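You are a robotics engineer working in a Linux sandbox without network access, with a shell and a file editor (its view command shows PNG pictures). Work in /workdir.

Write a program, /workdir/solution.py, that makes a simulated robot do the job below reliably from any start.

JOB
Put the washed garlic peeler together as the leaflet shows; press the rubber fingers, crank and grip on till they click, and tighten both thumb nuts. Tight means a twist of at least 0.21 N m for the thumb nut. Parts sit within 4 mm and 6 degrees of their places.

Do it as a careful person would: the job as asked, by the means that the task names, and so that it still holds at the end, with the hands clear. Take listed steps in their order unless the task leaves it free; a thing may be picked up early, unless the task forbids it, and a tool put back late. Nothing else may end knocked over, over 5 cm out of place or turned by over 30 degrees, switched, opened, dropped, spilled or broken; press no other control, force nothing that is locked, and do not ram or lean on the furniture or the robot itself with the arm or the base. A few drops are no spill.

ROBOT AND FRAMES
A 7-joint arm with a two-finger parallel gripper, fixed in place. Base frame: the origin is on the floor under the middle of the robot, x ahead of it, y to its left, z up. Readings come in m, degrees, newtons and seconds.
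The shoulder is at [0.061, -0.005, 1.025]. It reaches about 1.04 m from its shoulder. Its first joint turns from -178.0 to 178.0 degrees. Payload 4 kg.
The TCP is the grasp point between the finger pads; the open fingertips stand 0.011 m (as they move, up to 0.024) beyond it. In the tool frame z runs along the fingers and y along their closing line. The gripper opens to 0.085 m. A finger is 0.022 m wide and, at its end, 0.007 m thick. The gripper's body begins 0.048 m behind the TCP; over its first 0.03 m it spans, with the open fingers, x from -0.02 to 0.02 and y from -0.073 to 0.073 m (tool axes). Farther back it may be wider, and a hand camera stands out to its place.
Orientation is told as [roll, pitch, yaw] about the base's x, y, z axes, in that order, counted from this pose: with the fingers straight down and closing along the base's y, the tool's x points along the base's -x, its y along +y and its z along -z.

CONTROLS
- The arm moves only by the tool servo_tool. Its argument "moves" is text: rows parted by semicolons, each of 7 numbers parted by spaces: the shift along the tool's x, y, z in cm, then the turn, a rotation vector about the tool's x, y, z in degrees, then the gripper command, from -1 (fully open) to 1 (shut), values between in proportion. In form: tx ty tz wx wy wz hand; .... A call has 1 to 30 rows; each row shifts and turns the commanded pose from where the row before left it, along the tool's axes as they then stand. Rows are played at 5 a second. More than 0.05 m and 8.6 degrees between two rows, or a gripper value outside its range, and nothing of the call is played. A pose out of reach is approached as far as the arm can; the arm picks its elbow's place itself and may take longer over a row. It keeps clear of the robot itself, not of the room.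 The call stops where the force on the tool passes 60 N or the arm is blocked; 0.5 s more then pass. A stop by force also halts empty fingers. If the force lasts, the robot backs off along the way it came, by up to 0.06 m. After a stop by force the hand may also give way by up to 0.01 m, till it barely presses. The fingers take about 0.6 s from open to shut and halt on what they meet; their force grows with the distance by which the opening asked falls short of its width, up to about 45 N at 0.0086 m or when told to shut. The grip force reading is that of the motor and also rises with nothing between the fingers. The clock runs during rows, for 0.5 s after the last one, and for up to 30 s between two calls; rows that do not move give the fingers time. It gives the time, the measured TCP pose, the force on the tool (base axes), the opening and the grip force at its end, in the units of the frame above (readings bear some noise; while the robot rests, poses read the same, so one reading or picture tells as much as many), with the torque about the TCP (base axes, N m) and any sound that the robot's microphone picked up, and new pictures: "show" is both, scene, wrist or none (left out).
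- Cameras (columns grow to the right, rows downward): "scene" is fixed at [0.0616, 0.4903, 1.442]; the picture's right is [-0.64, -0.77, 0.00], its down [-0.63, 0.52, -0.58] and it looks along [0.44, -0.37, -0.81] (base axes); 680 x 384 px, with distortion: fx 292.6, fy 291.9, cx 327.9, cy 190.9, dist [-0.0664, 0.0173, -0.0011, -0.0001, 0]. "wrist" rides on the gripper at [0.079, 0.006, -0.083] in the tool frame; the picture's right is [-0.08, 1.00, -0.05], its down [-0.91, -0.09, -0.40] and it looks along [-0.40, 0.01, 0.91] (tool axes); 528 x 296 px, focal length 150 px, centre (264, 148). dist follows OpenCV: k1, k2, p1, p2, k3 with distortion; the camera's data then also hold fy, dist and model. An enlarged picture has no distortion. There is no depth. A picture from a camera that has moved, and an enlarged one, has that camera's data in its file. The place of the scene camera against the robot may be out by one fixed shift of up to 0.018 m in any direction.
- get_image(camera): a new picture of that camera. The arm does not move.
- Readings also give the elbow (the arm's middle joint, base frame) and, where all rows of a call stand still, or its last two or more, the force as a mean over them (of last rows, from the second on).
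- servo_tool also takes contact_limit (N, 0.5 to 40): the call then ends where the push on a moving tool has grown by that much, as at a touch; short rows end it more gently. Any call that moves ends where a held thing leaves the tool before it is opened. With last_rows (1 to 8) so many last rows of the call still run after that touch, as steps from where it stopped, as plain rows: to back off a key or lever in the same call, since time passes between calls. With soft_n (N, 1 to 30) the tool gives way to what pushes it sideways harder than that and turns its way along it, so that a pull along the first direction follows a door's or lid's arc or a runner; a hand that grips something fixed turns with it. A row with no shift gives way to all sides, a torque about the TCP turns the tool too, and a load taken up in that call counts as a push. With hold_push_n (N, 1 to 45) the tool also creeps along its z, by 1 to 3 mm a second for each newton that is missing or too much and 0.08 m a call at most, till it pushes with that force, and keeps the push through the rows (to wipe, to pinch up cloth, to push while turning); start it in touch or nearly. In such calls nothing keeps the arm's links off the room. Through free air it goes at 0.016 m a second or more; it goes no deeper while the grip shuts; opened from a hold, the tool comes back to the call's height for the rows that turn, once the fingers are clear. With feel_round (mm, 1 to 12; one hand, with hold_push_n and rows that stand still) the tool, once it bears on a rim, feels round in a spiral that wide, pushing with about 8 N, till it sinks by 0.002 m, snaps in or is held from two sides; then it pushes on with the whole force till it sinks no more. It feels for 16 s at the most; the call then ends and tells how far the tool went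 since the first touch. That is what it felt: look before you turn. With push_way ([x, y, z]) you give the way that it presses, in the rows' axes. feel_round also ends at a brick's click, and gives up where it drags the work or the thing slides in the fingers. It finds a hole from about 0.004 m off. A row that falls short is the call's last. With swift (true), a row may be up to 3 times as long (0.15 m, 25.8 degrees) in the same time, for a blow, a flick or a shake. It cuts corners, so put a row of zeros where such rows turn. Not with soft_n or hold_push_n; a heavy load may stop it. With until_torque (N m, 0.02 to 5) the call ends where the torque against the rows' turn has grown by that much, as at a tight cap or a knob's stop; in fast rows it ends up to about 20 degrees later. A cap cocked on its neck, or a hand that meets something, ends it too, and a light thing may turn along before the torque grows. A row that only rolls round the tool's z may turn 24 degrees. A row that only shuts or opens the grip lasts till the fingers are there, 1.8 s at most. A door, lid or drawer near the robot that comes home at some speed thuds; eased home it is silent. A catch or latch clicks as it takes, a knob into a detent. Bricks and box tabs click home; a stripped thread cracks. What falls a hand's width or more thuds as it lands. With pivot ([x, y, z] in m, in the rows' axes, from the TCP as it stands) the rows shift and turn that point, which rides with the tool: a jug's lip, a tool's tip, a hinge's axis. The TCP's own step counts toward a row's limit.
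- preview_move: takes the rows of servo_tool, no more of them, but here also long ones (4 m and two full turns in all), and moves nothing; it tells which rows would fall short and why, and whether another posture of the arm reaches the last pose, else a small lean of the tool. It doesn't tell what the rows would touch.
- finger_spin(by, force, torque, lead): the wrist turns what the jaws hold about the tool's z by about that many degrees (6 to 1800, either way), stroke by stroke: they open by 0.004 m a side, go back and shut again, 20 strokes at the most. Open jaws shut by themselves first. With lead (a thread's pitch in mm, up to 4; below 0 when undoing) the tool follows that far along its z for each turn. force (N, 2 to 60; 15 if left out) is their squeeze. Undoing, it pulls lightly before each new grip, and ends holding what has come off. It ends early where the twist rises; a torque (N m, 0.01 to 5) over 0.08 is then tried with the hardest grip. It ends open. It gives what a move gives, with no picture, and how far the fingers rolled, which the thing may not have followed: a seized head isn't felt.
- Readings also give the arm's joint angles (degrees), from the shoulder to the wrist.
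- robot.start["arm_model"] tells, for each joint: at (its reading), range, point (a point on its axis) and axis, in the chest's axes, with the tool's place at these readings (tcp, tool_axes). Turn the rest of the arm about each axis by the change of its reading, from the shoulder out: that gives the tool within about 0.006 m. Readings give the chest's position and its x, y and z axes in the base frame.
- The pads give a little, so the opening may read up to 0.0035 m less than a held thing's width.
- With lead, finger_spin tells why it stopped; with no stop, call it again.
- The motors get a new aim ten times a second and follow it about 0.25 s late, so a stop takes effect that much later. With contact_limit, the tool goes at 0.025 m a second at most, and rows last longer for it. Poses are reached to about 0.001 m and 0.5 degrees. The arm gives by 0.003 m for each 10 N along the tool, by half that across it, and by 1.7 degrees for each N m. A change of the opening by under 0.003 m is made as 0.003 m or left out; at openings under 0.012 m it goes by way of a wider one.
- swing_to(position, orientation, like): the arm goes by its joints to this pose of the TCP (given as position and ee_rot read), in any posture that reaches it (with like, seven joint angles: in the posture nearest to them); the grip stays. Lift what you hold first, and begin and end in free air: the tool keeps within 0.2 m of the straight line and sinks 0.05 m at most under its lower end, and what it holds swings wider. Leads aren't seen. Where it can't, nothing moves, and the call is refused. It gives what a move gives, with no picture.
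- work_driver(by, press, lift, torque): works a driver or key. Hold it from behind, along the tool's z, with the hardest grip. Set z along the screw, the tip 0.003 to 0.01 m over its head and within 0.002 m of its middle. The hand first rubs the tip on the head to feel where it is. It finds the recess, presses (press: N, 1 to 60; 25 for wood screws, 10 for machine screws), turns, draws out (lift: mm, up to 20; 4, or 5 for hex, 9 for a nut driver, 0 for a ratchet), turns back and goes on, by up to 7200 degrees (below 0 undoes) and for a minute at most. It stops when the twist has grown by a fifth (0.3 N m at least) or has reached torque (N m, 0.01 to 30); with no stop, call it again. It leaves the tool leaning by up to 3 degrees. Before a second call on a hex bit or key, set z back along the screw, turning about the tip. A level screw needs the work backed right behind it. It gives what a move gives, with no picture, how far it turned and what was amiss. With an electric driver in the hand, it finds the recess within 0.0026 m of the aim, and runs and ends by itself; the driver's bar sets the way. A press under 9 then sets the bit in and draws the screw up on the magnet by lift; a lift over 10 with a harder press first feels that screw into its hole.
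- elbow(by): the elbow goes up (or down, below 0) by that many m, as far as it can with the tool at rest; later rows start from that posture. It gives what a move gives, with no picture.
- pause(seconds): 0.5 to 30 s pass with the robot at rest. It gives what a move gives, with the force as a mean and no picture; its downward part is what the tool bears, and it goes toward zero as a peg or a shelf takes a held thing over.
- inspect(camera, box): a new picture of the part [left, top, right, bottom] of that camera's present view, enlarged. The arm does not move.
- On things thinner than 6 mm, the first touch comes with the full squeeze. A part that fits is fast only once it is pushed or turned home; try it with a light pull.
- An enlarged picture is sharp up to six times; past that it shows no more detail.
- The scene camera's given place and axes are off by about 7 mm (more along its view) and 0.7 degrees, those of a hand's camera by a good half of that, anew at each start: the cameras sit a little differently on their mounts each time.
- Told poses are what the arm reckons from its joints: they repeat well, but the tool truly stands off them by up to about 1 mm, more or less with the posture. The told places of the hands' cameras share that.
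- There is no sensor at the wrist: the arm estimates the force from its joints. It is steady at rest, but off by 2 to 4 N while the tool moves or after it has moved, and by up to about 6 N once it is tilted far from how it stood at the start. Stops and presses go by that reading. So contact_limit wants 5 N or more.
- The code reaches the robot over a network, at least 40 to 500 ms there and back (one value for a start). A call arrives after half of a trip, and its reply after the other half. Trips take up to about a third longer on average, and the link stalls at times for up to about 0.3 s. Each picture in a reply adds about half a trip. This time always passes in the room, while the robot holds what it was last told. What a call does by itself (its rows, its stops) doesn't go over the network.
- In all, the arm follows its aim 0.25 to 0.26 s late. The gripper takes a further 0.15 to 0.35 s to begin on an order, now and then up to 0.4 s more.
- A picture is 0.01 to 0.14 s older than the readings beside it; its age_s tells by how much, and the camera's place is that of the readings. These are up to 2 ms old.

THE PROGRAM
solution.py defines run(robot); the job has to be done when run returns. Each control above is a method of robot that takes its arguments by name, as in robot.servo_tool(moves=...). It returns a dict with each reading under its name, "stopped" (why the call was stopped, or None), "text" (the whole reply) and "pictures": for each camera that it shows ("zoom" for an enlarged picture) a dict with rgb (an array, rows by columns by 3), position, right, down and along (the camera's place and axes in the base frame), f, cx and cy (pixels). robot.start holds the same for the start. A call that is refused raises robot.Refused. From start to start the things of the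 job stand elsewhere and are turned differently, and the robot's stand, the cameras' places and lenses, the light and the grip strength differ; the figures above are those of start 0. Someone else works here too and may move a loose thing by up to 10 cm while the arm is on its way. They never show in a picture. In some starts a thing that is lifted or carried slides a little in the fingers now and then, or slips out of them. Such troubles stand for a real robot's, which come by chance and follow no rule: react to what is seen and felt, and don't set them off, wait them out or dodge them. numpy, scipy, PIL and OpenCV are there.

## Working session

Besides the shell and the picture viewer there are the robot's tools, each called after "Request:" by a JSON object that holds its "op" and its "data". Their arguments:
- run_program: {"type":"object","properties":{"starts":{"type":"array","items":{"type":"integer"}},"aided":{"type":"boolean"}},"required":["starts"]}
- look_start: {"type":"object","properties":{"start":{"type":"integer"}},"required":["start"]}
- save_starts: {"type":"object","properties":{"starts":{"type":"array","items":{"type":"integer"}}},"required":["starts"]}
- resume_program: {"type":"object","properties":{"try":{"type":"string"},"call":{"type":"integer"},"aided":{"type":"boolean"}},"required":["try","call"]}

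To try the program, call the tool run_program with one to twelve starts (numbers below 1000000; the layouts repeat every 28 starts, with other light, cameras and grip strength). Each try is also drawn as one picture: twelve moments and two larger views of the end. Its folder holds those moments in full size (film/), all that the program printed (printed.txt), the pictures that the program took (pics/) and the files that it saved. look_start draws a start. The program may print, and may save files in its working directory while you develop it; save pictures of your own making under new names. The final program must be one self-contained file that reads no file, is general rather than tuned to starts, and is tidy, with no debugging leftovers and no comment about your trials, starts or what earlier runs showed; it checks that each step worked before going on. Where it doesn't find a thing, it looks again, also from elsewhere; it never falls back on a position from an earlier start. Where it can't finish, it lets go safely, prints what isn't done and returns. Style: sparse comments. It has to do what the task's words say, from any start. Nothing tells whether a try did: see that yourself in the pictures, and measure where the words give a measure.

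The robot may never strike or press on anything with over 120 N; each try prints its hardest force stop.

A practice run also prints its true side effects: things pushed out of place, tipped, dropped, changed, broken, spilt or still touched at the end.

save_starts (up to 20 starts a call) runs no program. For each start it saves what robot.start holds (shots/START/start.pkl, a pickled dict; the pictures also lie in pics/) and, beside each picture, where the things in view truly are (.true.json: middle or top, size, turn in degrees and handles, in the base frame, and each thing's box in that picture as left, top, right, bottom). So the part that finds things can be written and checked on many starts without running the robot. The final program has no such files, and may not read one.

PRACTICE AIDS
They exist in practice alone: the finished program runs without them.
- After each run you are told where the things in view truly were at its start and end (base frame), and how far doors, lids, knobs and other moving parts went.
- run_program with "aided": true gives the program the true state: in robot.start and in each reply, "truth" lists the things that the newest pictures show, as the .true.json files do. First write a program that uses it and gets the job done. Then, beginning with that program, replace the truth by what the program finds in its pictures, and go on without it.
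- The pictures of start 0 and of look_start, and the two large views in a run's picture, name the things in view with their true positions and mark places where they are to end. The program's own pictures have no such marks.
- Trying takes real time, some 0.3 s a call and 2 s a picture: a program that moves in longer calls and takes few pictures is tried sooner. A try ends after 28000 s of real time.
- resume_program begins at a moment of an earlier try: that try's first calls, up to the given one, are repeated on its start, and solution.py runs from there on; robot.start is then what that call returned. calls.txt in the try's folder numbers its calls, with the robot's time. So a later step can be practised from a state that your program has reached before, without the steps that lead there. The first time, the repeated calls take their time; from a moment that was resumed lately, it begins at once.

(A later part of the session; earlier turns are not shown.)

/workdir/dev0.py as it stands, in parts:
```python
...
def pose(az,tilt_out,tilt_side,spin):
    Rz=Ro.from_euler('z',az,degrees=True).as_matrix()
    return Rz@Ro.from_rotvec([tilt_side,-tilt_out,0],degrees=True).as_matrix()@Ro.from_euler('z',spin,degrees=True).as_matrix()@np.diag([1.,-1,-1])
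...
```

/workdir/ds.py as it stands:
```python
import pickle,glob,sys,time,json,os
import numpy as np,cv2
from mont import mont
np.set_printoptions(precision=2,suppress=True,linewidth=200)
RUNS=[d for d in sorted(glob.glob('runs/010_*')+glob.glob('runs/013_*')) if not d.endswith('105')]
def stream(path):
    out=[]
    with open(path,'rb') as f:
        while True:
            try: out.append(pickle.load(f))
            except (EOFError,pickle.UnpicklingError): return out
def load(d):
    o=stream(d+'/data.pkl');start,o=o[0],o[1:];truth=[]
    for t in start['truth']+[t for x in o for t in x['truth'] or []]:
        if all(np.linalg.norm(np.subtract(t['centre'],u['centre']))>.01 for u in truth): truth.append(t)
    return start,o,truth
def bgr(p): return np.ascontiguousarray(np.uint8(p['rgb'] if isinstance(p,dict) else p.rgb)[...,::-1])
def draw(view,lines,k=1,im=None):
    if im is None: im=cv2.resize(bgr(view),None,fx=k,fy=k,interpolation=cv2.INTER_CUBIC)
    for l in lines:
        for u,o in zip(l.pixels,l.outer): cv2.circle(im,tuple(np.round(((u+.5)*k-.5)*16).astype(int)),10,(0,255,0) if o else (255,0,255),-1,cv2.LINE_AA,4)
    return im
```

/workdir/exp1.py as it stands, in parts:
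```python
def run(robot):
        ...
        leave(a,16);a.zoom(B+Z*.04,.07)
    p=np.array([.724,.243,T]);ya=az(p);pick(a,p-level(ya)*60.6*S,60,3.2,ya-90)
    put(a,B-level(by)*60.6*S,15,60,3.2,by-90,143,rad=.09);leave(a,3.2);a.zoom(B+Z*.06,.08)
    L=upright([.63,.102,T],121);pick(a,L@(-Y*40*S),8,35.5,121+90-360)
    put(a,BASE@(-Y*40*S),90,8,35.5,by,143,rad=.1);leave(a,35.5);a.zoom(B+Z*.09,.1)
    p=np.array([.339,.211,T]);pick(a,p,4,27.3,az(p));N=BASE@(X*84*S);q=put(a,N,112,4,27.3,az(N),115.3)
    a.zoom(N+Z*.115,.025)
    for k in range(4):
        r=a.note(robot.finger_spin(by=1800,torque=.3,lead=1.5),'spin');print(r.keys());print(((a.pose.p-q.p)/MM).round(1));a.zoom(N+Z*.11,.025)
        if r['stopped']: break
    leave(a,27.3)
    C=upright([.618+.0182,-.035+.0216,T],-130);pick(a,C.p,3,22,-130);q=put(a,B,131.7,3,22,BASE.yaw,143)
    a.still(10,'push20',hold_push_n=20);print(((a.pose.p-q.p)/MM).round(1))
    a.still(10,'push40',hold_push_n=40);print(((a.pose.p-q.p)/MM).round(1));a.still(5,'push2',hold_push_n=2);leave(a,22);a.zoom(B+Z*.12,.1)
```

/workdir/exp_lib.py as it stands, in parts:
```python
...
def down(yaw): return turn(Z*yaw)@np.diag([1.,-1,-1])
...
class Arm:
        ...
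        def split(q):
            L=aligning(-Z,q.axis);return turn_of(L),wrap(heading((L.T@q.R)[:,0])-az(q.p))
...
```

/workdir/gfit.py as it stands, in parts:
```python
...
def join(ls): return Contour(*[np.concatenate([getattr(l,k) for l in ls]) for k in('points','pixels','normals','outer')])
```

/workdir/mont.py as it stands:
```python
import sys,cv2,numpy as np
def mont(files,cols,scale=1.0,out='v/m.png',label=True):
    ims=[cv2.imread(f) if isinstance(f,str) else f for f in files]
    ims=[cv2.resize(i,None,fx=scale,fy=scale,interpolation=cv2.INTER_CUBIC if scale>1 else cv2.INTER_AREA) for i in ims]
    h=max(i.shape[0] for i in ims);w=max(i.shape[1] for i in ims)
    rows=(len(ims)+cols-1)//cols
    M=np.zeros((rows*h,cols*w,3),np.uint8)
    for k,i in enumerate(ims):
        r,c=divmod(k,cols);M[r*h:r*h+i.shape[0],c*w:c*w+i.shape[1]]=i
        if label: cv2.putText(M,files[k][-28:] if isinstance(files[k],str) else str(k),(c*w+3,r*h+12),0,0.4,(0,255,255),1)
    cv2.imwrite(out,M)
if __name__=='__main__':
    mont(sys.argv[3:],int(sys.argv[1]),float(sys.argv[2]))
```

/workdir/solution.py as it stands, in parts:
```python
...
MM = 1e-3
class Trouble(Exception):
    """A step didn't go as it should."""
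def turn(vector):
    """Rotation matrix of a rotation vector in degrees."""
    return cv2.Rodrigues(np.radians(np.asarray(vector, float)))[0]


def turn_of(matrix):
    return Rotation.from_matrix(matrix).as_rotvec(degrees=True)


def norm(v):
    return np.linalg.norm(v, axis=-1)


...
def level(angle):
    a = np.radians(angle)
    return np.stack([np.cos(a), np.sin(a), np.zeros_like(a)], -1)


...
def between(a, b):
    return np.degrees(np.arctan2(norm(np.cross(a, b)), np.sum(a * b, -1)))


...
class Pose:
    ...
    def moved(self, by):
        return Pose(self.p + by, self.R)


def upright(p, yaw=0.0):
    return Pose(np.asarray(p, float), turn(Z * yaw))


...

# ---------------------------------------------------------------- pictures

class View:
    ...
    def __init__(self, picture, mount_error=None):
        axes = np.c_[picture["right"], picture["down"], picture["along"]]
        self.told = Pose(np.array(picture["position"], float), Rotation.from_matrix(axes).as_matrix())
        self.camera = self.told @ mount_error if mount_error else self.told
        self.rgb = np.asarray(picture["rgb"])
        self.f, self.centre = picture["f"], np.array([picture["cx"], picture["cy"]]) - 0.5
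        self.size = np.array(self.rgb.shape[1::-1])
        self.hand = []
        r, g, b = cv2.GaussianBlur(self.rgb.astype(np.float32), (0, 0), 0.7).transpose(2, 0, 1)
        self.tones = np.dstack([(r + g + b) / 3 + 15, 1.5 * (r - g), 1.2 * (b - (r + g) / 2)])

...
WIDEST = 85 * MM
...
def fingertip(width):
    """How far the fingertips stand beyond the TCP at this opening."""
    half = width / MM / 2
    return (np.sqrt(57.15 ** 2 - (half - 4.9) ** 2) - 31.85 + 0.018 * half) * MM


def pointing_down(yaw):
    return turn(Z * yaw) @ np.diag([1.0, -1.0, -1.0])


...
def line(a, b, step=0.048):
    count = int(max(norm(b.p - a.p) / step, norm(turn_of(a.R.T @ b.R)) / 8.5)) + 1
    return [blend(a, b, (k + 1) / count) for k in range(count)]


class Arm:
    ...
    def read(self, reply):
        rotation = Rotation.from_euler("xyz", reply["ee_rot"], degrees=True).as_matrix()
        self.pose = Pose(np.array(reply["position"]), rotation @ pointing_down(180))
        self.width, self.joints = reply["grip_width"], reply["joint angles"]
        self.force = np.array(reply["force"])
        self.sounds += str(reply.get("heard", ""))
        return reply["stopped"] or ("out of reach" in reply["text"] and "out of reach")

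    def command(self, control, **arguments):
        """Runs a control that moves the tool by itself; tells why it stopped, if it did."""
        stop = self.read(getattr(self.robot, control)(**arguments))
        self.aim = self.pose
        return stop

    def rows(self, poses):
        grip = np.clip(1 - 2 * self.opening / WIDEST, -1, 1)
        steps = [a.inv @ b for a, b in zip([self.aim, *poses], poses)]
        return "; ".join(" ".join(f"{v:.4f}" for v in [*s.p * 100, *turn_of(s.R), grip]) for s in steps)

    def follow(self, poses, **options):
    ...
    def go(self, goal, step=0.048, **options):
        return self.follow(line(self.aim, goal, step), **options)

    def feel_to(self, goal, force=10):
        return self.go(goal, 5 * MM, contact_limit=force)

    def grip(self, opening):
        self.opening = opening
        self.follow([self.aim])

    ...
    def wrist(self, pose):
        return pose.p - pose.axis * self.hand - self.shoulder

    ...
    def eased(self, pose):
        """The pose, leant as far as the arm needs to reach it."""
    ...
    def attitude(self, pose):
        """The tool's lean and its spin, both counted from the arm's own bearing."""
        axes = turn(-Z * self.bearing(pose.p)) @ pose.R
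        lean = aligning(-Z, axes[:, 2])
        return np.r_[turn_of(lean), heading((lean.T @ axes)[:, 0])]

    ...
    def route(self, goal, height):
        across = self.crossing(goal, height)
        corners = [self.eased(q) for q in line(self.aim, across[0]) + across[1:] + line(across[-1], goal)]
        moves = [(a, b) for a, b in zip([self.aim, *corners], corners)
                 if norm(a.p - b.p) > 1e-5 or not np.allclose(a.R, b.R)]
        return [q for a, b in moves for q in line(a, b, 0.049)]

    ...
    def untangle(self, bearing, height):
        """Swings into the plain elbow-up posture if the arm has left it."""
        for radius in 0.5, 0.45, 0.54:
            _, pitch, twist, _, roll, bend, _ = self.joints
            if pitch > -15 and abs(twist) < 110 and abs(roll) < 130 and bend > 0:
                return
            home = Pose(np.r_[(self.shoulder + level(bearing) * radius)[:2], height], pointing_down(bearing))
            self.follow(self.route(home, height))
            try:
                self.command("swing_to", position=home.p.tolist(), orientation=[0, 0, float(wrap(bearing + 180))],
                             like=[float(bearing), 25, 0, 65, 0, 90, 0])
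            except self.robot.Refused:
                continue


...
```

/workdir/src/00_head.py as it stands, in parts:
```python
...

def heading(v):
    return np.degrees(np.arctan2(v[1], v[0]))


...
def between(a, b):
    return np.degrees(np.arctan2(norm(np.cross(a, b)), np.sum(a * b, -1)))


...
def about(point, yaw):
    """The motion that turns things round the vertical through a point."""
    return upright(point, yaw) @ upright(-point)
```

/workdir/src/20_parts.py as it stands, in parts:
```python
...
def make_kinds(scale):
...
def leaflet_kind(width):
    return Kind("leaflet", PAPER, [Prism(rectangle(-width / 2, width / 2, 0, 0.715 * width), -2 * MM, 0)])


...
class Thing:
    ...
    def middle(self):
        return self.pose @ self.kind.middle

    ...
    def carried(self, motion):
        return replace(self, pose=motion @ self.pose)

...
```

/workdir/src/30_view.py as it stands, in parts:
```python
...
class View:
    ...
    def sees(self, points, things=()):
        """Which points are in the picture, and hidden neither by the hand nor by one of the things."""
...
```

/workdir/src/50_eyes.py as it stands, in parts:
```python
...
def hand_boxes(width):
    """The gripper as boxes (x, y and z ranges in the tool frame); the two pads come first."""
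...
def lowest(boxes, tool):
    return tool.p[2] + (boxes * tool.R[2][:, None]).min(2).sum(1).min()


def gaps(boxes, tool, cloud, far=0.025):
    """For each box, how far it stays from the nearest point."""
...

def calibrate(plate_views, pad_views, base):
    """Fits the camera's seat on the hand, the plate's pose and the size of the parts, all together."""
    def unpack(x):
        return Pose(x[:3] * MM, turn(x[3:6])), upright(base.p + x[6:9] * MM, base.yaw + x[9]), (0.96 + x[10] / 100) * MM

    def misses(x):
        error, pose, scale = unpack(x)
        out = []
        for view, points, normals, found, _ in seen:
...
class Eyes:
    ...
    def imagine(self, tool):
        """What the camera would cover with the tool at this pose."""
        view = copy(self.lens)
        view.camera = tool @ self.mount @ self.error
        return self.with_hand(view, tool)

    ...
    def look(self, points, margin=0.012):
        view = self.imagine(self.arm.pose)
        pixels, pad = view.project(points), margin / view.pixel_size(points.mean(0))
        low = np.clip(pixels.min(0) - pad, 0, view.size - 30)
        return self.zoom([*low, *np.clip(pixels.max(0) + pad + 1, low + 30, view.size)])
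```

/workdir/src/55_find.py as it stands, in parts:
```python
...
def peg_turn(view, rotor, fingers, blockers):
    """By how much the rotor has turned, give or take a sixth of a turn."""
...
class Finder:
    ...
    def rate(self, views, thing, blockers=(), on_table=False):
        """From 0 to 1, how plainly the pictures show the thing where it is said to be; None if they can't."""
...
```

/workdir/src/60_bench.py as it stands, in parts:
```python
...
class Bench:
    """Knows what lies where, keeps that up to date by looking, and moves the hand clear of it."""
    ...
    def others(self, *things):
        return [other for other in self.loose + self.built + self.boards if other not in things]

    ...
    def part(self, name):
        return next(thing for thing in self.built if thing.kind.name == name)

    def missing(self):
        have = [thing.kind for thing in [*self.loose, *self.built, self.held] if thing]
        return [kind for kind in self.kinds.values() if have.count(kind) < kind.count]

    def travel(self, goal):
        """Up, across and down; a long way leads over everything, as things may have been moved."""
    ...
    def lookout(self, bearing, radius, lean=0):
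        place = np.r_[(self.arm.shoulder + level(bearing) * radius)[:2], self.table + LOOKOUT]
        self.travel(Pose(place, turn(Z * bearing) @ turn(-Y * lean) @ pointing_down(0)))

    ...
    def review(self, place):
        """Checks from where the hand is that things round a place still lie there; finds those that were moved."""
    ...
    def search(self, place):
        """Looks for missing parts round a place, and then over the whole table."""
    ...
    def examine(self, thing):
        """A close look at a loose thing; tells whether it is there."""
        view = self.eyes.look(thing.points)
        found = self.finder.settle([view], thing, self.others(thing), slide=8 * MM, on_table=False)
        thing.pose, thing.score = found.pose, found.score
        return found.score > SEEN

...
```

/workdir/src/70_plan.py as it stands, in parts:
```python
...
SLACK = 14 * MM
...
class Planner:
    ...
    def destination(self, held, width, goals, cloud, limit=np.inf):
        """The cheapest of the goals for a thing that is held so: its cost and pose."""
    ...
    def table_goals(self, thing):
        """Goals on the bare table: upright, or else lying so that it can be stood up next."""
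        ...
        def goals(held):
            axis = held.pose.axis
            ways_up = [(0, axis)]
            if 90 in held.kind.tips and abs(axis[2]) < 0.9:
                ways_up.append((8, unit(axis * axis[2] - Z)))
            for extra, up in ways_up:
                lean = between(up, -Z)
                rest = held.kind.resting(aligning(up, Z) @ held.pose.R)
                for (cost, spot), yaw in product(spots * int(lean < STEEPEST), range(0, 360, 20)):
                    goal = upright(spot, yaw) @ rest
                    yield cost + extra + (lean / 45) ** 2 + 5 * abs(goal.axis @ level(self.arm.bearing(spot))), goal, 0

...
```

```bash
cd /workdir && sed -i 's/if 90 in held.kind.tips and abs(axis\[2\]) < 0.9:/if thing.pose.tilt > 45 and abs(axis[2]) < 0.9:/' src/70_plan.py && cat > src/80_job.py <<'EOF'
# ---------------------------------------------------------------- the job

GAP = 7 * MM
PITCH, TIGHT = 1.25, 0.3


@dataclass(frozen=True)
class Seat:
    """Where a part belongs on its parent, and how far it slides down to get there (mm)."""
    name: str
    parent: str
    place: tuple
    depth: float
    clicks: bool = False
    window: float = 150


STEPS = [
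    Seat("pan", "base", (0, 0, 14), 48),
    Seat("collar", "base", (0, 0, 26), 36),
    Seat("rotor", "base", (0, 0, 38), 24),
    *(Seat("finger", "rotor", (*PEGS[k], 4), 9, clicks=True) for k in (0, 3, 1, 4, 2, 5)),
    Seat("drum", "pan", (0, 0, 3), 128),
    Seat("lid", "base", (0, 0, 92), 53, window=200),
    Seat("bush", "rotor", (0, 0, 54), 52.7, window=45),
    Seat("stopper", "lid", (*TUBE, 12.3), 11.7, window=45),
    *(Seat("nut", "base", (*rod, 106.3), 9, window=25) for rod in RODS),
    Seat("crank", "rotor", (0, 0, 95.7), 11, clicks=True, window=35),
    Seat("grip", "crank", (*CRANK_PIN, 6.4), 10.8, clicks=True),
]


class Job:
    def __init__(self, robot):
        self.bench = Bench(robot)
        self.arm, self.eyes, self.planner = self.bench.arm, self.bench.eyes, Planner(self.bench)
        self.to_do = list(STEPS)

    def run(self):
        self.attempt(self.bench.get_bearings, 3)
        while self.to_do:
            seat = self.to_do[0]
            self.attempt(lambda: self.install(seat), 7)
            if seat.name == "nut":
                self.attempt(self.screw_down, 3)
            self.to_do.pop(0)

    def attempt(self, step, tries):
        for left in reversed(range(tries)):
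            try:
                return step()
            except (Trouble, self.bench.robot.Refused) as trouble:
                if not left:
                    raise Trouble(trouble)
                print("Trying again:", trouble)
                self.back_off()

    def back_off(self):
        arm, bench = self.arm, self.bench
        if bench.held and arm.width < 0.5 * self.held_width:
            bench.held = None
        if not bench.held and arm.opening < arm.width - MM:
            arm.grip(min(WIDEST, arm.width + 8 * MM))
        self.last_place = arm.pose.p
        self.rise(0.05)

    def rise(self, by):
        return self.arm.follow([self.arm.eased(q) for q in line(self.arm.aim, self.arm.aim.moved(Z * by), 0.02)])

    def place_of(self, seat):
        return self.bench.part(seat.parent).pose @ (np.array(seat.place) * self.bench.scale)

    def seat_goals(self, seat):
        place, rise = self.place_of(seat), seat.depth * self.bench.scale + GAP
        yaws = [(0, yaw) for yaw in range(0, 360, 15)]
        if seat.name == "lid":
            yaws = [(0, self.bench.part("base").pose.yaw + yaw) for yaw in (0, 180)]
        if seat.name == "crank":
            yaws = [(0, self.bench.part("lid").pose.yaw)]

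        def goals(held):
            if between(held.pose.axis, -Z) < (14 if seat.clicks else 50):
                yield from ((cost, upright(place, yaw), rise) for cost, yaw in yaws)

        return goals

    def install(self, seat):
        """Brings a part to its seat, by way of the table where it has to be stood up or taken anew."""
        bench, thing = self.bench, None
        for _ in range(5):
            if not bench.held:
                self.fetch(thing or self.approach(bench.kinds[seat.name]), seat)
            if self.best_goal(self.seat_goals(seat)):
                return self.insert(seat)
            thing = self.set_down()
        raise Trouble(f"the {seat.name} can't be held the right way")

    def best_goal(self, goals):
        return self.planner.destination(self.bench.held, self.held_width, goals, self.bench.cloud())[1]

    def approach(self, kind):
        """Moves over a loose part of that kind and makes sure of what lies there."""
        bench, arm = self.bench, self.arm
        for _ in range(4):
            if bench.missing():
                bench.search(self.last_place)
            things = [thing for thing in bench.loose if thing.kind is kind]
            if things:
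                thing = min(things, key=lambda t: t.lying + norm(t.middle - arm.pose.p))
                self.last_place, bearing = thing.middle, arm.bearing(thing.middle)
                radius = np.clip(norm((thing.middle - arm.shoulder)[:2]), 0.3, 0.78)
                arm.opening = kind.width + SLACK
                place = np.r_[(arm.shoulder + level(bearing) * radius)[:2], bench.table + 0.21]
                bench.travel(Pose(place, pointing_down(bearing) @ turn(Y * 15 * (radius > 0.4))))
                bench.review(thing.middle)
                if thing in bench.loose and not bench.missing():
                    return thing
        raise Trouble(f"the {kind.name} isn't found")

    def fetch(self, thing, seat):
        bench, arm, name = self.bench, self.arm, thing.kind.name
        for _ in range(3):
            grasp = (self.planner.grasp(thing, self.seat_goals(seat))
                     or self.planner.grasp(thing, self.planner.table_goals(thing)))
            if not grasp:
                raise Trouble(f"the {name} lies where it can't be taken")
            arm.opening, before = grasp.width + SLACK, replace(thing)
            clear = thing.points[:, 2].max() + 0.015 - lowest(hand_boxes(grasp.width)[:2], grasp.tool)
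            self.planner.failed.append(grasp.tool)
            bench.travel(grasp.tool.moved(Z * clear))
            if not bench.examine(thing):
                bench.loose.remove(thing)
                raise Trouble(f"the {name} isn't where it was seen")
            self.planner.failed.pop()
            motion = thing.pose @ before.pose.inv
            if norm(thing.middle - before.middle) < 5 * MM and abs(motion.yaw) < 10:
                break
        tool = motion @ grasp.tool
        self.planner.failed.append(tool)
        arm.go(tool.moved(Z * (clear - 0.01)))
        self.lower(tool)
        if norm(arm.pose.p - tool.p) > 2 * MM:
            raise Trouble(f"the jaws don't get down round the {name}")
        arm.grip(0)
        if not max(MM, grasp.width - 4 * MM) < arm.width < grasp.width + 2.5 * MM:
            raise Trouble(f"the jaws didn't get the {name}")
        self.planner.failed.pop()
        bench.loose.remove(thing)
        bench.held, self.held_width = Thing(thing.kind, grasp.hold), arm.width
        self.check_hold()
        if self.rise(0.02):
            raise Trouble(f"the {name} didn't come up")

    def lower(self, tool, force=8, careful=0.0):
        """Feels down to a pose; a touch counts once it has stopped the tool twice in one place."""
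        for _ in range(4):
            height = self.arm.pose.p[2]
            if not self.arm.feel_to(tool, force, careful) or self.arm.pose.p[2] < tool.p[2] + 3 * MM:
                return
            if self.arm.pose.p[2] > height - MM:
                return
            careful = 5 * MM

    def check_hold(self):
        """Sees how the part sits between the jaws."""
        bench, arm, name = self.bench, self.arm, self.bench.held.kind.name
        if arm.width < 0.5 * self.held_width:
            raise Trouble(f"the {name} slipped out")
        view = self.eyes.look(arm.pose @ bench.held.points, 0.008)
        thing = bench.held.carried(view.tool)
        pads = view.tool @ upright(Z * (fingertip(arm.width) - 6 * MM))
        thing = thing.carried(fit([view], [thing], pads, [1, 0.3, 0.3, 0.3, 1, 2 * bool(thing.kind.period)], 5 * MM))
        thing.score = bench.finder.rate([view], thing) or 0
        bench.held = thing.carried(view.tool.inv)

    def let_go(self):
        thing, self.bench.held = self.bench.held.carried(self.arm.pose), None
        self.arm.grip(self.held_width + 9 * MM)
        self.rise(thing.points[:, 2].max() + 0.02 - lowest(hand_boxes(self.arm.width)[:2], self.arm.pose))
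        return thing

    def set_down(self):
        bench, arm = self.bench, self.arm
        goal = self.best_goal(self.planner.table_goals(bench.held.carried(arm.pose)))
        if not goal:
            raise Trouble(f"there is no room to set the {bench.held.kind.name} down")
        bench.travel((goal @ bench.held.pose.inv).moved(Z * 0.012))
        self.check_hold()
        tool = goal @ bench.held.pose.inv
        arm.go(tool.moved(Z * 5 * MM))
        arm.feel_to(tool.moved(-Z * 0.8 * MM), 6)
        thing = replace(self.let_go(), pose=goal)
        bench.loose.append(thing)
        return thing

    def sight(self, seat, tool):
        """Measures where the seat is, with the arm posed much as it will be when the part goes on."""
        bench, arm = self.bench, self.arm
        parent, cloud = bench.part(seat.parent), bench.cloud()
        entry = self.place_of(seat) + Z * seat.depth * bench.scale
        points = parent.points[norm(parent.points - entry) < seat.window * MM]
        top = max(thing.points[:, 2].max() for thing in bench.built + bench.loose)
        above = tool.moved(Z * (top + 0.025 - (tool @ bench.held.points)[:, 2].min()))

        def worth(shift):
            q = arm.eased(above.moved(turn(Z * above.yaw) @ shift))
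            if gaps(hand_boxes(arm.width), q, cloud).min() < 0.012 or norm(arm.wrist(q)[:2]) < 0.2:
                return -1 - norm(shift)
            return self.eyes.imagine(q).sees(points[::1 + len(points) // 200], [bench.held.carried(q)]).mean() - norm(shift)

        shift = max((np.array([x, y, 0]) for x in (0, -0.04, -0.08, -0.12, 0.04) for y in (0, 0.08, -0.08)), key=worth)
        bench.travel(above.moved(turn(Z * above.yaw) @ shift))
        view = self.eyes.look(points)
        group = [thing for thing in bench.built if thing is parent or thing.kind.name == seat.name == "finger"]
        blockers = [*bench.others(*group), bench.held.carried(view.tool)]
        frame, turns = upright(points.mean(0)), 3 * (seat.window > 100 and parent.kind.period > 0)
        motion = fit([view], group, frame, [3, 3, 0, 0, 0, turns], 8 * MM, blockers)
        if seat.name == "finger":
            rotor, *fingers = (thing.carried(motion) for thing in group)
            motion = about(rotor.pose.p, peg_turn(view, rotor, fingers, blockers)) @ motion
            motion = fit([view], [thing.carried(motion) for thing in group], frame, [3, 3, 0, 0, 0, 5], 0.1 * MM, blockers) @ motion
        score = bench.finder.rate([view], parent.carried(motion), blockers + group[1:]) or 0
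        if score < 0.25:
            raise Trouble(f"the {seat.parent} isn't where it was")
        for thing in group:
            thing.pose = motion @ thing.pose

    def insert(self, seat):
        bench, arm, depth = self.bench, self.arm, seat.depth * self.bench.scale
        goal = self.best_goal(self.seat_goals(seat))
        parent = bench.part(seat.parent)
        within = parent.pose.inv @ goal
        self.sight(seat, goal @ bench.held.pose.inv)
        goal = upright(self.place_of(seat), (parent.pose @ within).yaw)
        bench.travel((goal @ bench.held.pose.inv).moved(Z * (depth + GAP + 5 * MM)))
        self.check_hold()
        tool = goal @ bench.held.pose.inv
        arm.go(tool.moved(Z * (depth + 3 * MM)))
        self.lower(tool.moved(-Z * 1.5 * MM), careful=7 * MM)
        for _ in range(2):
            if arm.pose.p[2] > tool.p[2] + 3 * MM:
                arm.follow([arm.aim] * 5, hold_push_n=8, feel_round=4, push_way=(-arm.aim.R[2]).tolist())
                arm.aim = arm.pose
                self.lower(Pose(np.r_[arm.pose.p[:2], tool.p[2] - 1.5 * MM], tool.R))
        short = arm.pose.p[2] - tool.p[2]
        if short > 3 * MM:
            self.rise(depth - short)
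            raise Trouble(f"the {seat.name} doesn't go on")
        if seat.clicks and not self.press():
            raise Trouble(f"the {seat.name} doesn't click")
        thing = self.let_go()
        thing.pose = upright(self.place_of(seat), thing.pose.yaw)
        self.confirm(thing)
        bench.built.append(thing)

    def confirm(self, thing):
        bench = self.bench
        view = self.eyes.look(thing.points)
        play = [1, 1, 0, 0, 0, 5 * bool(thing.kind.period)]
        found = thing.carried(fit([view], [thing], upright(thing.middle), play, 3 * MM, bench.others()))
        score = bench.finder.rate([view], found, bench.others()) or 0
        if score < 0.25 or norm(found.pose.p - thing.pose.p) > 3 * MM:
            print(f"the {thing.kind.name} isn't seen in its place")
        else:
            thing.pose = upright(thing.pose.p, found.pose.yaw)

    def press(self):
        """Pushes down harder and harder till a click is heard; gives up when the jaws slide or at 50 N."""
        arm, start, way = self.arm, self.arm.pose, 0
        arm.sounds = ""
        while "snap" not in arm.sounds and arm.force[2] < 48 and start.p[2] - arm.pose.p[2] < 5.5 * MM and way < 0.024:
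            way += 2 * MM
            if arm.go(arm.aim.moved(-Z * 2 * MM), 1.1 * MM):
                way = 0
                break
        arm.go(arm.aim.moved(Z * max(0, way - (start.p[2] - arm.pose.p[2]) + MM)), 4 * MM)
        arm.aim = arm.pose
        return "snap" in arm.sounds

    def measure_nut(self, nut):
        """How far the nut stands above the lid, from two pictures."""
        bench, arm, views = self.bench, self.arm, []
        bearing, lid = arm.bearing(nut.pose.p), bench.part("lid")
        for side in 90, -90:
            bench.travel(Pose(nut.pose.p + Z * 0.09 + level(bearing + side) * 0.06, pointing_down(bearing)))
            views.append(self.eyes.look(nut.points, 0.02))
        found = nut.carried(fit(views, [nut], upright(nut.middle), [1, 1, 8, 1, 1, 0], 5 * MM, bench.others(nut)))
        if (bench.finder.rate(views, found, bench.others(nut)) or 0) < 0.3:
            raise Trouble("a nut isn't seen on its rod")
        nut.pose = upright(found.pose.p)
        lid = lid.carried(fit(views, [lid], upright(nut.pose.p), [1, 1, 1, 0, 0, 0.5], 2 * MM, bench.others(lid)))
        return (lid.pose.inv @ nut.pose.p)[2] - 6 * bench.scale

    def spin(self, nut, angle):
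        """Turns a nut down; tells whether it came tight."""
        arm, kind = self.arm, nut.kind
        tool = Pose(nut.pose @ kind.handle + Z * fingertip(kind.width), pointing_down(arm.bearing(nut.pose.p)))
        arm.opening = kind.width + SLACK
        self.bench.travel(tool.moved(Z * 0.016))
        self.lower(tool)
        if norm(arm.pose.p - tool.p) > 2.5 * MM:
            raise Trouble("the jaws don't get down round a nut")
        stop = arm.command("finger_spin", by=float(np.clip(angle, 30, 1800)), torque=TIGHT, lead=PITCH)
        arm.opening = max(arm.width, kind.width + 9 * MM)
        nut.pose = nut.pose.moved(Z * (arm.pose.p[2] - tool.p[2]))
        self.rise(0.025)
        return "torque asked for" in (stop or "")

    def screw_down(self):
        """One nut tightened alone would lever the lid up, so the first stops short till the second is down."""
        nuts = [thing for thing in self.bench.built if thing.kind.name == "nut"]
        for _ in range(8):
            gap = self.measure_nut(nuts[-1]) / MM
            if gap < (1.0 if len(nuts) == 1 else 2.5):
                break
            self.spin(nuts[-1], 360 * (gap - 0.5) / PITCH)
        else:
            raise Trouble("a nut doesn't run down its rod")
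        if len(nuts) == 2:
            for nut in nuts[1], nuts[0], nuts[1]:
                if not any(self.spin(nut, 1080) for _ in range(3)):
                    raise Trouble("a nut doesn't come tight")
            if max(map(self.measure_nut, nuts)) > 2 * MM:
                raise Trouble("a nut is tight short of the lid")

    def withdraw(self):
        """Sets down what the hand still holds and takes it well clear."""
        try:
            if self.bench.held:
                self.back_off()
            if self.bench.held:
                self.attempt(self.set_down, 2)
            self.bench.lookout(self.arm.bearing(self.arm.pose.p), 0.4)
        except Trouble as trouble:
            print("The hand couldn't withdraw:", trouble)


def run(robot):
    cv2.setNumThreads(1)
    job = Job(robot)
    try:
        job.run()
        print("The peeler is together.")
    except Trouble as trouble:
        print(f"Stopped: {trouble}. Not done:", ", ".join(seat.name for seat in job.to_do))
    job.withdraw()
EOF
sed -i 's/        self.to_do = list(STEPS)/        self.to_do, self.held_width, self.last_place = list(STEPS), 0, self.arm.pose.p/' src/80_job.py
cat > devtail.py <<'EOF'


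# ---- development only
import sys as _sys, pickle as _pickle, time as _time, traceback as _tb
np.set_printoptions(precision=1, suppress=True, linewidth=220)
_S = dict(t=0, n=0, pic=0, log=None, hook=None)
def _log(*a): print('%4d %6.1f p%03d' % (_S['n'], _S['t'], _S['pic']), *a, file=_S['log'], flush=True)
def _d(a, b): return '%s %s' % ((a.p - b.p) / MM, turn_of(a.R @ b.R.T))
def _th(t): return '%s%s tilt%.0f s%.2f' % (t.kind.name, (t.middle / MM).round().astype(int), t.pose.tilt, t.score)
class _Rec:
    def __init__(s, robot):
        s.r, s.start, s.Refused, s.f = robot, robot.start, robot.Refused, open('rec.pkl', 'wb'); _pickle.dump(robot.start, s.f)
    def __getattr__(s, name):
        def call(**k):
            try: r = getattr(s.r, name)(**k)
            except s.Refused as e:
                _pickle.dump((name, k, str(e)), s.f); _log('REFUSED', name, str(e)[:200]); raise
            q = dict(r); q['pictures'] = {c: dict(p, rgb=cv2.imencode('.png', p['rgb'])[1]) for c, p in (r.get('pictures') or {}).items()}
            _pickle.dump((name, k, q), s.f); s.f.flush(); _note(name, k, r)
            return r
        return call
def _note(name, k, r):
    _S['t'] = r.get('time', _S['t']); _S['n'] += 1; _S['pic'] += bool(r.get('pictures'))
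    if r.get('stopped') or r.get('heard') or 'out of reach' in r['text'] or name in ('finger_spin', 'swing_to') or 'feel_round' in k:
        _log('   >', name, {a: b for a, b in k.items() if a not in ('moves', 'push_way')}, 'z%.1f' % (r['position'][2] / MM), 'F', r['force'], 'w%.1f' % (r['grip_width'] / MM),
             ' | '.join(l[:170] for l in r['text'].split('\n') if not l.startswith(('time', 'position', 'ee_rot', 'force', 'mean force', 'wrist_t', 'grip_w', 'grasp_f', 'joint angles', 'elbow', 'chest', 'truth'))))
_W = {
    'calibrate': lambda L, r: 'E %s %s base %s %.1f scale %.4f q %.2f' % (r[0].p / MM, turn_of(r[0].R), r[1].p / MM, r[1].yaw, r[2] / MM, r[3]),
    'Bench.take_stock': lambda L, r: ', '.join(_th(t) for t in L['self'].loose + L['self'].boards) + ' MISSING %s' % [k.name for k in L['self'].missing()],
    'Finder.candidates': lambda L, r: len(L['kinds']) < 6 and ', '.join(_th(t) for t in r[:5]),
    'Bench.examine': lambda L, r: _th(L['thing']),
    'Bench.search': lambda L, r: 'missing %s' % [k.name for k in L['self'].missing()],
    'Planner.grasp': lambda L, r: r and 'cost %.1f att %s w%.0f r%.2f' % (L['best'], L['self'].arm.attitude(r.tool).round(), r.width / MM, norm((r.tool.p - L['self'].arm.shoulder)[:2])),
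    'Job.fetch': lambda L, r: '%s moved %s yaw %.1f, tool err %s width %.1f/%.1f j %s' % (L['name'], (L['thing'].middle - L['before'].middle) / MM, L['motion'].yaw, _d(L['arm'].pose.moved(-Z * .02), L['tool']), L['arm'].width / MM, L['grasp'].width / MM, np.round(L['arm'].joints).astype(int)),
    'Job.check_hold': lambda L, r: '%s change %s score %.2f w %.1f' % (L['name'], _d(L['bench'].held.pose, _S['held'].pose), L['thing'].score, L['arm'].width / MM),
    'Job.set_down': lambda L, r: '%s att %s err %s' % (_th(r), L['arm'].attitude(L['tool']).round(), np.round(L['arm'].joints).astype(int)),
    'Job.sight': lambda L, r: '%s shift %s moved %s yaw %.1f score %.2f' % (L['seat'].parent, L['shift'][:2] / MM, (L['motion'] @ L['entry'] - L['entry']) / MM, L['motion'].yaw, L['score']),
    'Job.lower': lambda L, r: L['self'].bench.held and 'err %s F %s' % (_d(L['self'].arm.pose, L['tool']), L['self'].arm.force),
    'Job.insert': lambda L, r: '%s short %.1f att %s cpu %.0f ======' % (L['seat'].name, L['short'] / MM, L['arm'].attitude(L['tool']).round(), _time.process_time()),
    'Job.confirm': lambda L, r: '%s score %.2f' % (_d(L['found'].pose, L['thing'].pose), L['score']),
    'Job.press': lambda L, r: '%s way %.0f now %s F %s' % (r, L['way'] / MM, _d(L['arm'].pose, L['start']), L['arm'].force),
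    'Job.measure_nut': lambda L, r: 'gap %.2f nut %s tilt %.1f lid dz %.1f' % (r / MM, L['bench'].built[0].pose.inv @ L['nut'].pose.p / L['bench'].scale, L['found'].pose.tilt, (L['lid'].pose.p[2] - L['bench'].part('lid').pose.p[2]) / MM),
}
def _watch():
    M = _sys.monitoring; M.use_tool_id(3, 'dev'); names = {}
    for n in _W:
        c = eval(n).__code__; names[c] = n; M.set_local_events(3, c, M.events.PY_RETURN | M.events.PY_START)
    def start(c, o):
        if names[c] == 'Job.check_hold': _S['held'] = _sys._getframe(1).f_locals['self'].bench.held
    def ret(c, o, r):
        L = _sys._getframe(1).f_locals
        try:
            s = _W[names[c]](L, r)
            if s: _log(names[c].split('.')[-1], s)
        except Exception as e: _log(names[c], 'log error', repr(e))
        if _S['hook']: _S['hook'](names[c], L, r)
    M.register_callback(3, M.events.PY_RETURN, ret); M.register_callback(3, M.events.PY_START, start)
    def init(s, m): Exception.__init__(s, m); _log('TROUBLE', m); _S['hook'] and _S['hook']('Trouble', _sys._getframe(1).f_locals, m)
    Trouble.__init__ = init
_run = run
def run(robot):
    _S['log'] = open('log.txt', 'w'); _watch()
    try: _run(_Rec(robot))
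    except Exception: _log(_tb.format_exc()); print(_tb.format_exc()[-600:])
    _log('END')
EOF
cat > build.sh <<'EOF'
#!/bin/sh
# ./build.sh [final]
cd /workdir; cat src/[0-9]*.py > solution.py; [ "$1" = final ] || cat devtail.py >> solution.py
python -m py_compile solution.py && mkdir -p hist && cp solution.py hist/$(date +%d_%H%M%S).py
EOF
chmod +x build.sh
cat > t_plan.py <<'EOF'
from ds import *
for f in sorted(glob.glob('src/[0-9]*.py')): exec(compile(open(f).read(),f,'exec'))
CAL=pickle.load(open('cal2.pkl','rb'));FO=pickle.load(open('found.pkl','rb'));LE=pickle.load(open('leaf.pkl','rb'))
for d in [RUNS[int(k)] for k in sys.argv[1:]] or RUNS:
    class R: start=pickle.load(open(d+'/data.pkl','rb'))
    job=Job(R);b=job.bench;Ep,ER,bp,bR,s=CAL[d];b.scale=s;b.table=bp[2];b.kinds=make_kinds(s);b.built=[Thing(b.kinds['base'],Pose(bp,bR))]
    b.loose=[Thing(b.kinds[n],Pose(p,Rm),sc) for n,p,Rm,sc in FO[d] if sc>.42]
    if not d.endswith('113'): b.boards=[Thing(leaflet_kind(LE[d][0]),Pose(*LE[d][1:]))]
    b.known_table=cv2.convexHull(np.float32([t.middle[:2] for t in b.loose+b.built]));t0=time.time();out=''
    for seat in STEPS:
        ts=[t for t in b.loose if t.kind.name==seat.name];out+=' '+seat.name[:2]+':';goal=None
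        if ts:
            t=ts[0]
            for k in range(4):
                g=job.planner.grasp(t,job.seat_goals(seat)) or job.planner.grasp(t,job.planner.table_goals(t));b.loose.remove(t)
                if not g: out+='NONE(r%.2f)'%norm((t.middle-job.arm.shoulder)[:2]);break
                b.held=Thing(t.kind,g.hold);job.held_width=g.width;out+='%d'%round(180-g.tool.tilt)
                c,goal=job.planner.destination(b.held,g.width,job.seat_goals(seat),b.cloud())
                if goal: out+='(%.0f)'%c;break
                goal=job.best_goal(job.planner.table_goals(t));t=Thing(t.kind,goal);b.loose.append(t);out+='_' if t.lying else '^'
        b.built.append(Thing(b.kinds[seat.name],goal if goal and goal.p[2]>b.table+.01 else upright(job.place_of(seat),b.built[0].pose.yaw)))
    print(d[-3:],'%.0fs'%(time.time()-t0),out,flush=True)
EOF
export OMP_NUM_THREADS=1; python -m cProfile -s cumtime t_plan.py 0 9 | head -34
```

```text
100 18s  pa:0(0) co:0(0) ro:15(0) fi:30^0(2) fi:60^0(2) fi:30^0(3) fi:0_52^0(3) fi:30^0(4) fi:30^0(5) dr:0(2) li:0(0) bu:0(2) st:15(1) nu:15(0) nu:15(0) cr:15^0(0) gr:38^0(0)
110 17s  pa:30(1) co:0(0) ro:0(0) fi:52^0(3) fi:30^0(3) fi:60^0(4) fi:52^0(4) fi:30^0(5) fi:30_60^0(5) dr:15(1) li:0(0) bu:15(3) st:15(1) nu:15(0) nu:0(0) cr:0(0) gr:0_60^0(0)
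         37089911 function calls (37073761 primitive calls) in 34.950 seconds

   Ordered by: cumulative time

   ncalls  tottime  percall  cumtime  percall filename:lineno(function)
    412/1    0.004    0.000   35.072   35.072 {built-in method builtins.exec}
        1    0.012    0.012   35.072   35.072 t_plan.py:1(<module>)
       70    0.065    0.001   32.820    0.469 70_plan.py:88(grasp)
      975    0.126    0.000   28.543    0.029 70_plan.py:76(destination)
     9727    1.026    0.000   15.413    0.002 70_plan.py:63(crowding)
    49246    0.114    0.000   14.639    0.000 70_plan.py:58(effort)
     9219   10.296    0.001   13.532    0.001 50_eyes.py:24(gaps)
    49246    0.293    0.000    8.309    0.000 40_arm.py:112(attitude)
   275137    2.474    0.000    8.111    0.000 numeric.py:1556(cross)
    49246    0.486    0.000    6.175    0.000 40_arm.py:88(strain)
   825411    1.330    0.000    5.110    0.000 numeric.py:1482(moveaxis)
   126929    0.421    0.000    5.100    0.000 00_head.py:51(between)
    55205    0.143    0.000    5.018    0.000 00_head.py:55(aligning)
  1650882    2.012    0.000    3.185    0.000 numeric.py:1420(normalize_axis_tuple)
    49246    0.713    0.000    2.636    0.000 00_head.py:26(turn_of)
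   434520    0.258    0.000    2.167    0.000 00_head.py:30(norm)
    36617    0.136    0.000    1.954    0.000 70_plan.py:113(goals)
   434914    1.040    0.000    1.871    0.000 _linalg.py:2623(norm)
   910687    1.710    0.000    1.710    0.000 {method 'reduce' of 'numpy.ufunc' objects}
     9219    0.006    0.000    1.521    0.000 einsumfunc.py:1057(einsum)
     9219    1.515    0.000    1.515    0.000 {built-in method numpy._core._multiarray_umath.c_einsum}
    13714    0.005    0.000    1.437    0.000 {built-in method builtins.next}
   131177    1.178    0.000    1.232    0.000 00_head.py:66(__matmul__)
    49250    0.616    0.000    1.226    0.000 numeric.py:2373(isclose)
   232991    0.214    0.000    1.224    0.000 00_head.py:21(turn)
    13582    0.096    0.000    1.183    0.000 70_plan.py:21(grasps)
   232991    0.976    0.000    0.976    0.000 {Rodrigues}
```

```bash
cd /workdir && sed -i 's/np\.cross(/cross(/g' src/*.py && python - <<'EOF'
s=open('src/00_head.py').read()
s=s.replace('''def heading(v):''','''def cross(a, b):
    (ax, ay, az), (bx, by, bz) = np.transpose(a), np.transpose(b)
    return np.array([ay * bz - az * by, az * bx - ax * bz, ax * by - ay * bx]).T


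def heading(v):''')
open('src/00_head.py','w').write(s)
s=open('src/80_job.py').read()
s=s.replace('(*PEGS[k], 4), 9, clicks=True) for k in (0, 3, 1, 4, 2, 5))','(*peg, 4), 9, clicks=True) for peg in PEGS)')
open('src/80_job.py','w').write(s)
EOF
export OMP_NUM_THREADS=1; python t_plan.py 0 1 2 3 4 5 6 7 8 9 10 11 > v/a.txt & python t_plan.py 12 13 14 15 16 17 18 19 20 21 22; wait; cat v/a.txt; ./build.sh
```

```text
114 12s  pa:0(0) co:15(1) ro:0(0) fi:52_52^0(3) fi:45^0(3) fi:60^0(3) fi:30^0(4) fi:0_45^0(3) fi:0_45^0(5) dr:15(2) li:0(0) bu:0(2) st:0(1) nu:0(0) nu:30(0) cr:15^0(0) gr:38^0(0)
115 10s  pa:0(0) co:0(0) ro:15(0) fi:30^0(2) fi:0_45^0(2) fi:45^0(3) fi:38^0(4) fi:30^0(3) fi:30^0(5) dr:0(2) li:0(0) bu:0(2) st:0(1) nu:30(0) nu:0(0) cr:30^0(0) gr:52^0(0)
117 10s  pa:0(0) co:0(0) ro:0(0) fi:45^0(2) fi:45^0(3) fi:38^0(5) fi:52^0(3) fi:0_60^0(3) fi:45^0(5) dr:0(1) li:15(0) bu:15(3) st:0(1) nu:15(0) nu:15(0) cr:0(0) gr:15_38^0(0)
119 12s  pa:0(0) co:0(0) ro:0(0) fi:15_60^0(2) fi:60^0(3) fi:45^0(4) fi:45^0(2) fi:0_45^0(3) fi:0_38^0(5) dr:0(2) li:0(0) bu:0(2) st:15(1) nu:0(0) nu:15(0) cr:30^0(0) gr:15_60^0(0)
120 11s  pa:0(0) co:15(1) ro:0(0) fi:52^0(2) fi:52^0(3) fi:38_0_60^0(2) fi:45^0(2) fi:60^0(3) fi:15_52^0(5) dr:0(2) li:0(0) bu:0(2) st:0(1) nu:0(0) nu:15(0) cr:15^0(0) gr:60^0(0)
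122 12s  pa:0(0) co:0(0) ro:0(0) fi:15_52^0(2) fi:60^0(3) fi:45^0(3) fi:0_45^0(3) fi:30^0(2) fi:0_0_60^0(5) dr:15(1) li:0(0) bu:0(2) st:0(1) nu:15(0) nu:0(0) cr:0(0) gr:15_60^0(0)
123 11s  pa:0(0) co:0(0) ro:0(0) fi:45^0(2) fi:60^0(3) fi:0_60^0(3) fi:0_0_60^0(3) fi:38^0(3) fi:30^0(4) dr:0(2) li:0(0) bu:0(2) st:0(1) nu:0(0) nu:15(0) cr:0(0) gr:38^0(0)
124 11s  pa:0(0) co:15(1) ro:0(0) fi:0_30^0(3) fi:45^0(2) fi:0_45^0(2) fi:30^0(3) fi:45^0(3) fi:45^0(5) dr:0(2) li:0(0) bu:0(2) st:15(1) nu:0(0) nu:15(0) cr:0(0) gr:38^0(0)
125 12s  pa:0(0) co:0(0) ro:15(0) fi:52^0(3) fi:45^0(3) fi:45^0(3) fi:30_0_0_0_ fi:0_60^0(3) fi:0_52^0(4) dr:15(1) li:0(0) bu:15(3) st:0(1) nu:0(0) nu:0(0) cr:30^0(0) gr:0_45^0(0)
126 13s  pa:0(0) co:0(0) ro:0(0) fi:15_45^0(2) fi:30^0(3) fi:45^0(2) fi:38^0(4) fi:60^0(2) fi:38^0(4) dr:15(1) li:0(0) bu:0(2) st:15(1) nu:0(0) nu:15(0) cr:30^0(0) gr:38_0_0_0_
133 15s  pa:0(0) co:0(0) ro:38(0) fi:15_60^0(3) fi:0_60^0(3) fi:30^0(3) fi:60^0(4) fi:60^0(3) fi:52^0(5) dr:15(2) li:0(0) bu:0(2) st:0(1) nu:30(0) nu:0(1) cr:30^0(0) gr:15_0_0_0_
100 12s  pa:0(0) co:0(0) ro:15(0) fi:30^0(2) fi:60^0(2) fi:30^0(3) fi:0_52^0(3) fi:30^0(3) fi:30^0(5) dr:0(2) li:0(0) bu:0(2) st:15(1) nu:15(0) nu:15(0) cr:15^0(0) gr:38^0(0)
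101 11s  pa:0(0) co:0(0) ro:0(0) fi:0_52^0(2) fi:30^0(3) fi:52^0(3) fi:45^0(3) fi:0_0_52^0(2) fi:60^0(4) dr:0(2) li:0(0) bu:0(2) st:0(1) nu:0(0) nu:0(0) cr:15^0(0) gr:45^0(0)
102 9s  pa:0(0) co:15(0) ro:0(0) fi:45^0(3) fi:52^0(4) fi:45^0(3) fi:52^0(3) fi:0_52^0(4) fi:45^0(5) dr:0(2) li:0(0) bu:0(2) st:0(1) nu:0(0) nu:15(0) cr:0(0) gr:60^0(0)
103 11s  pa:0(0) co:0(0) ro:0(0) fi:60^0(2) fi:30^0(2) fi:38^0(2) fi:30^0(3) fi:15_15_15_15_ fi:30^0(5) dr:0(2) li:0(0) bu:0(2) st:0(1) nu:0(0) nu:15(0) cr:0(0) gr:60^0(0)
104 13s  pa:0(0) co:15(1) ro:30(0) fi:30_0_45^0(2) fi:30^0(4) fi:0_30^0(3) fi:45^0(3) fi:0_52^0(4) fi:0_52^0(4) dr:15(1) li:15(0) bu:0(2) st:0(1) nu:30(0) nu:15(0) cr:0(0) gr:30^0(0)
106 10s  pa:0(0) co:30(2) ro:30(0) fi:52^0(2) fi:0_52^0(2) fi:38^0(4) fi:30^0(2) fi:30^0(3) fi:38^0(5) dr:0(2) li:0(0) bu:15(3) st:0(1) nu:0(0) nu:15(0) cr:0(0) gr:15_30^0(0)
107 10s  pa:0(0) co:15(1) ro:0(0) fi:0_60^0(2) fi:30^0(2) fi:60^0(4) fi:30^0(3) fi:38^0(3) fi:60^0(5) dr:0(2) li:0(0) bu:15(3) st:0(1) nu:0(0) nu:0(0) cr:15^0(0) gr:45^0(0)
108 10s  pa:0(0) co:0(0) ro:0(0) fi:45^0(2) fi:60^0(2) fi:0_30^0(3) fi:60^0(2) fi:15_60^0(2) fi:15_60^0(5) dr:0(2) li:0(0) bu:0(2) st:0(1) nu:0(0) nu:15(0) cr:0(0) gr:45^0(0)
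109 12s  pa:0(0) co:0(0) ro:0(0) fi:60^0(2) fi:45^0(2) fi:60^0(3) fi:0_45^0(2) fi:52^0(3) fi:0_15_15_15_ dr:0(2) li:0(0) bu:0(2) st:0(1) nu:15(0) nu:15(0) cr:15^0(0) gr:38^0(0)
110 12s  pa:30(1) co:0(0) ro:0(0) fi:52^0(3) fi:30^0(4) fi:60^0(3) fi:52^0(3) fi:30^0(4) fi:30_60^0(5) dr:15(1) li:0(0) bu:15(3) st:15(1) nu:15(0) nu:0(0) cr:0(0) gr:0_60^0(0)
111 11s  pa:0(0) co:0(0) ro:0(0) fi:15_30^0(2) fi:60^0(4) fi:0_52^0(2) fi:30^0(2) fi:60^0(4) fi:60^0(5) dr:0(2) li:0(0) bu:0(2) st:15(1) nu:30(0) nu:15(0) cr:30^0(0) gr:60^0(0)
113 13s  pa:0(0) co:0(0) ro:15(0) fi:45^0(3) fi:30_0_0_0_ fi:30^0(3) fi:30^0(4) fi:30_15_15_15_ fi:60^0(5) dr:15(1) li:0(0) bu:15(3) st: nu:0(0) nu:0(0) cr:0(0) gr:
```

```bash
cd /workdir && cat > exp4.py <<'EOF'
import pickle
def run(robot):
    a=Arm(robot);T=.742;az=20;rng=np.random.default_rng(int(abs(a.pose.p[0])*1e6));out=[]
    a.untangle(az,T+.36)
    a.follow(a.route(Pose(np.r_[(a.shoulder+level(az)*.48)[:2],T+.3],pointing_down(az)),T+.36))
    for k in range(450):
        r=rng.uniform(.2,.92);pitch=rng.choice([0,15,30,45,60,-15,-30,-45]);yaw=rng.uniform(-180,180);h=rng.choice([.025,.025,.16])
        q=Pose(np.r_[(a.shoulder+level(az)*r)[:2],T+h],pointing_down(az+yaw)@turn(Y*pitch))
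        if norm(a.wrist(q))>.75: continue
        poses=a.route(q,T+.2)+[q];picks=np.unique(np.linspace(len(poses)-1,0,min(28,len(poses))).round().astype(int))
        try: rep=robot.preview_move(moves=a.rows([poses[k] for k in picks]))
        except robot.Refused as e: continue
        out.append((r,pitch,yaw,h,q.p,q.R,rep['text']))
    pickle.dump((robot.start,out),open('prev.pkl','wb'))
EOF
cat src/[0-5]*.py exp4.py > solution.py
```

```text
(no output)
```

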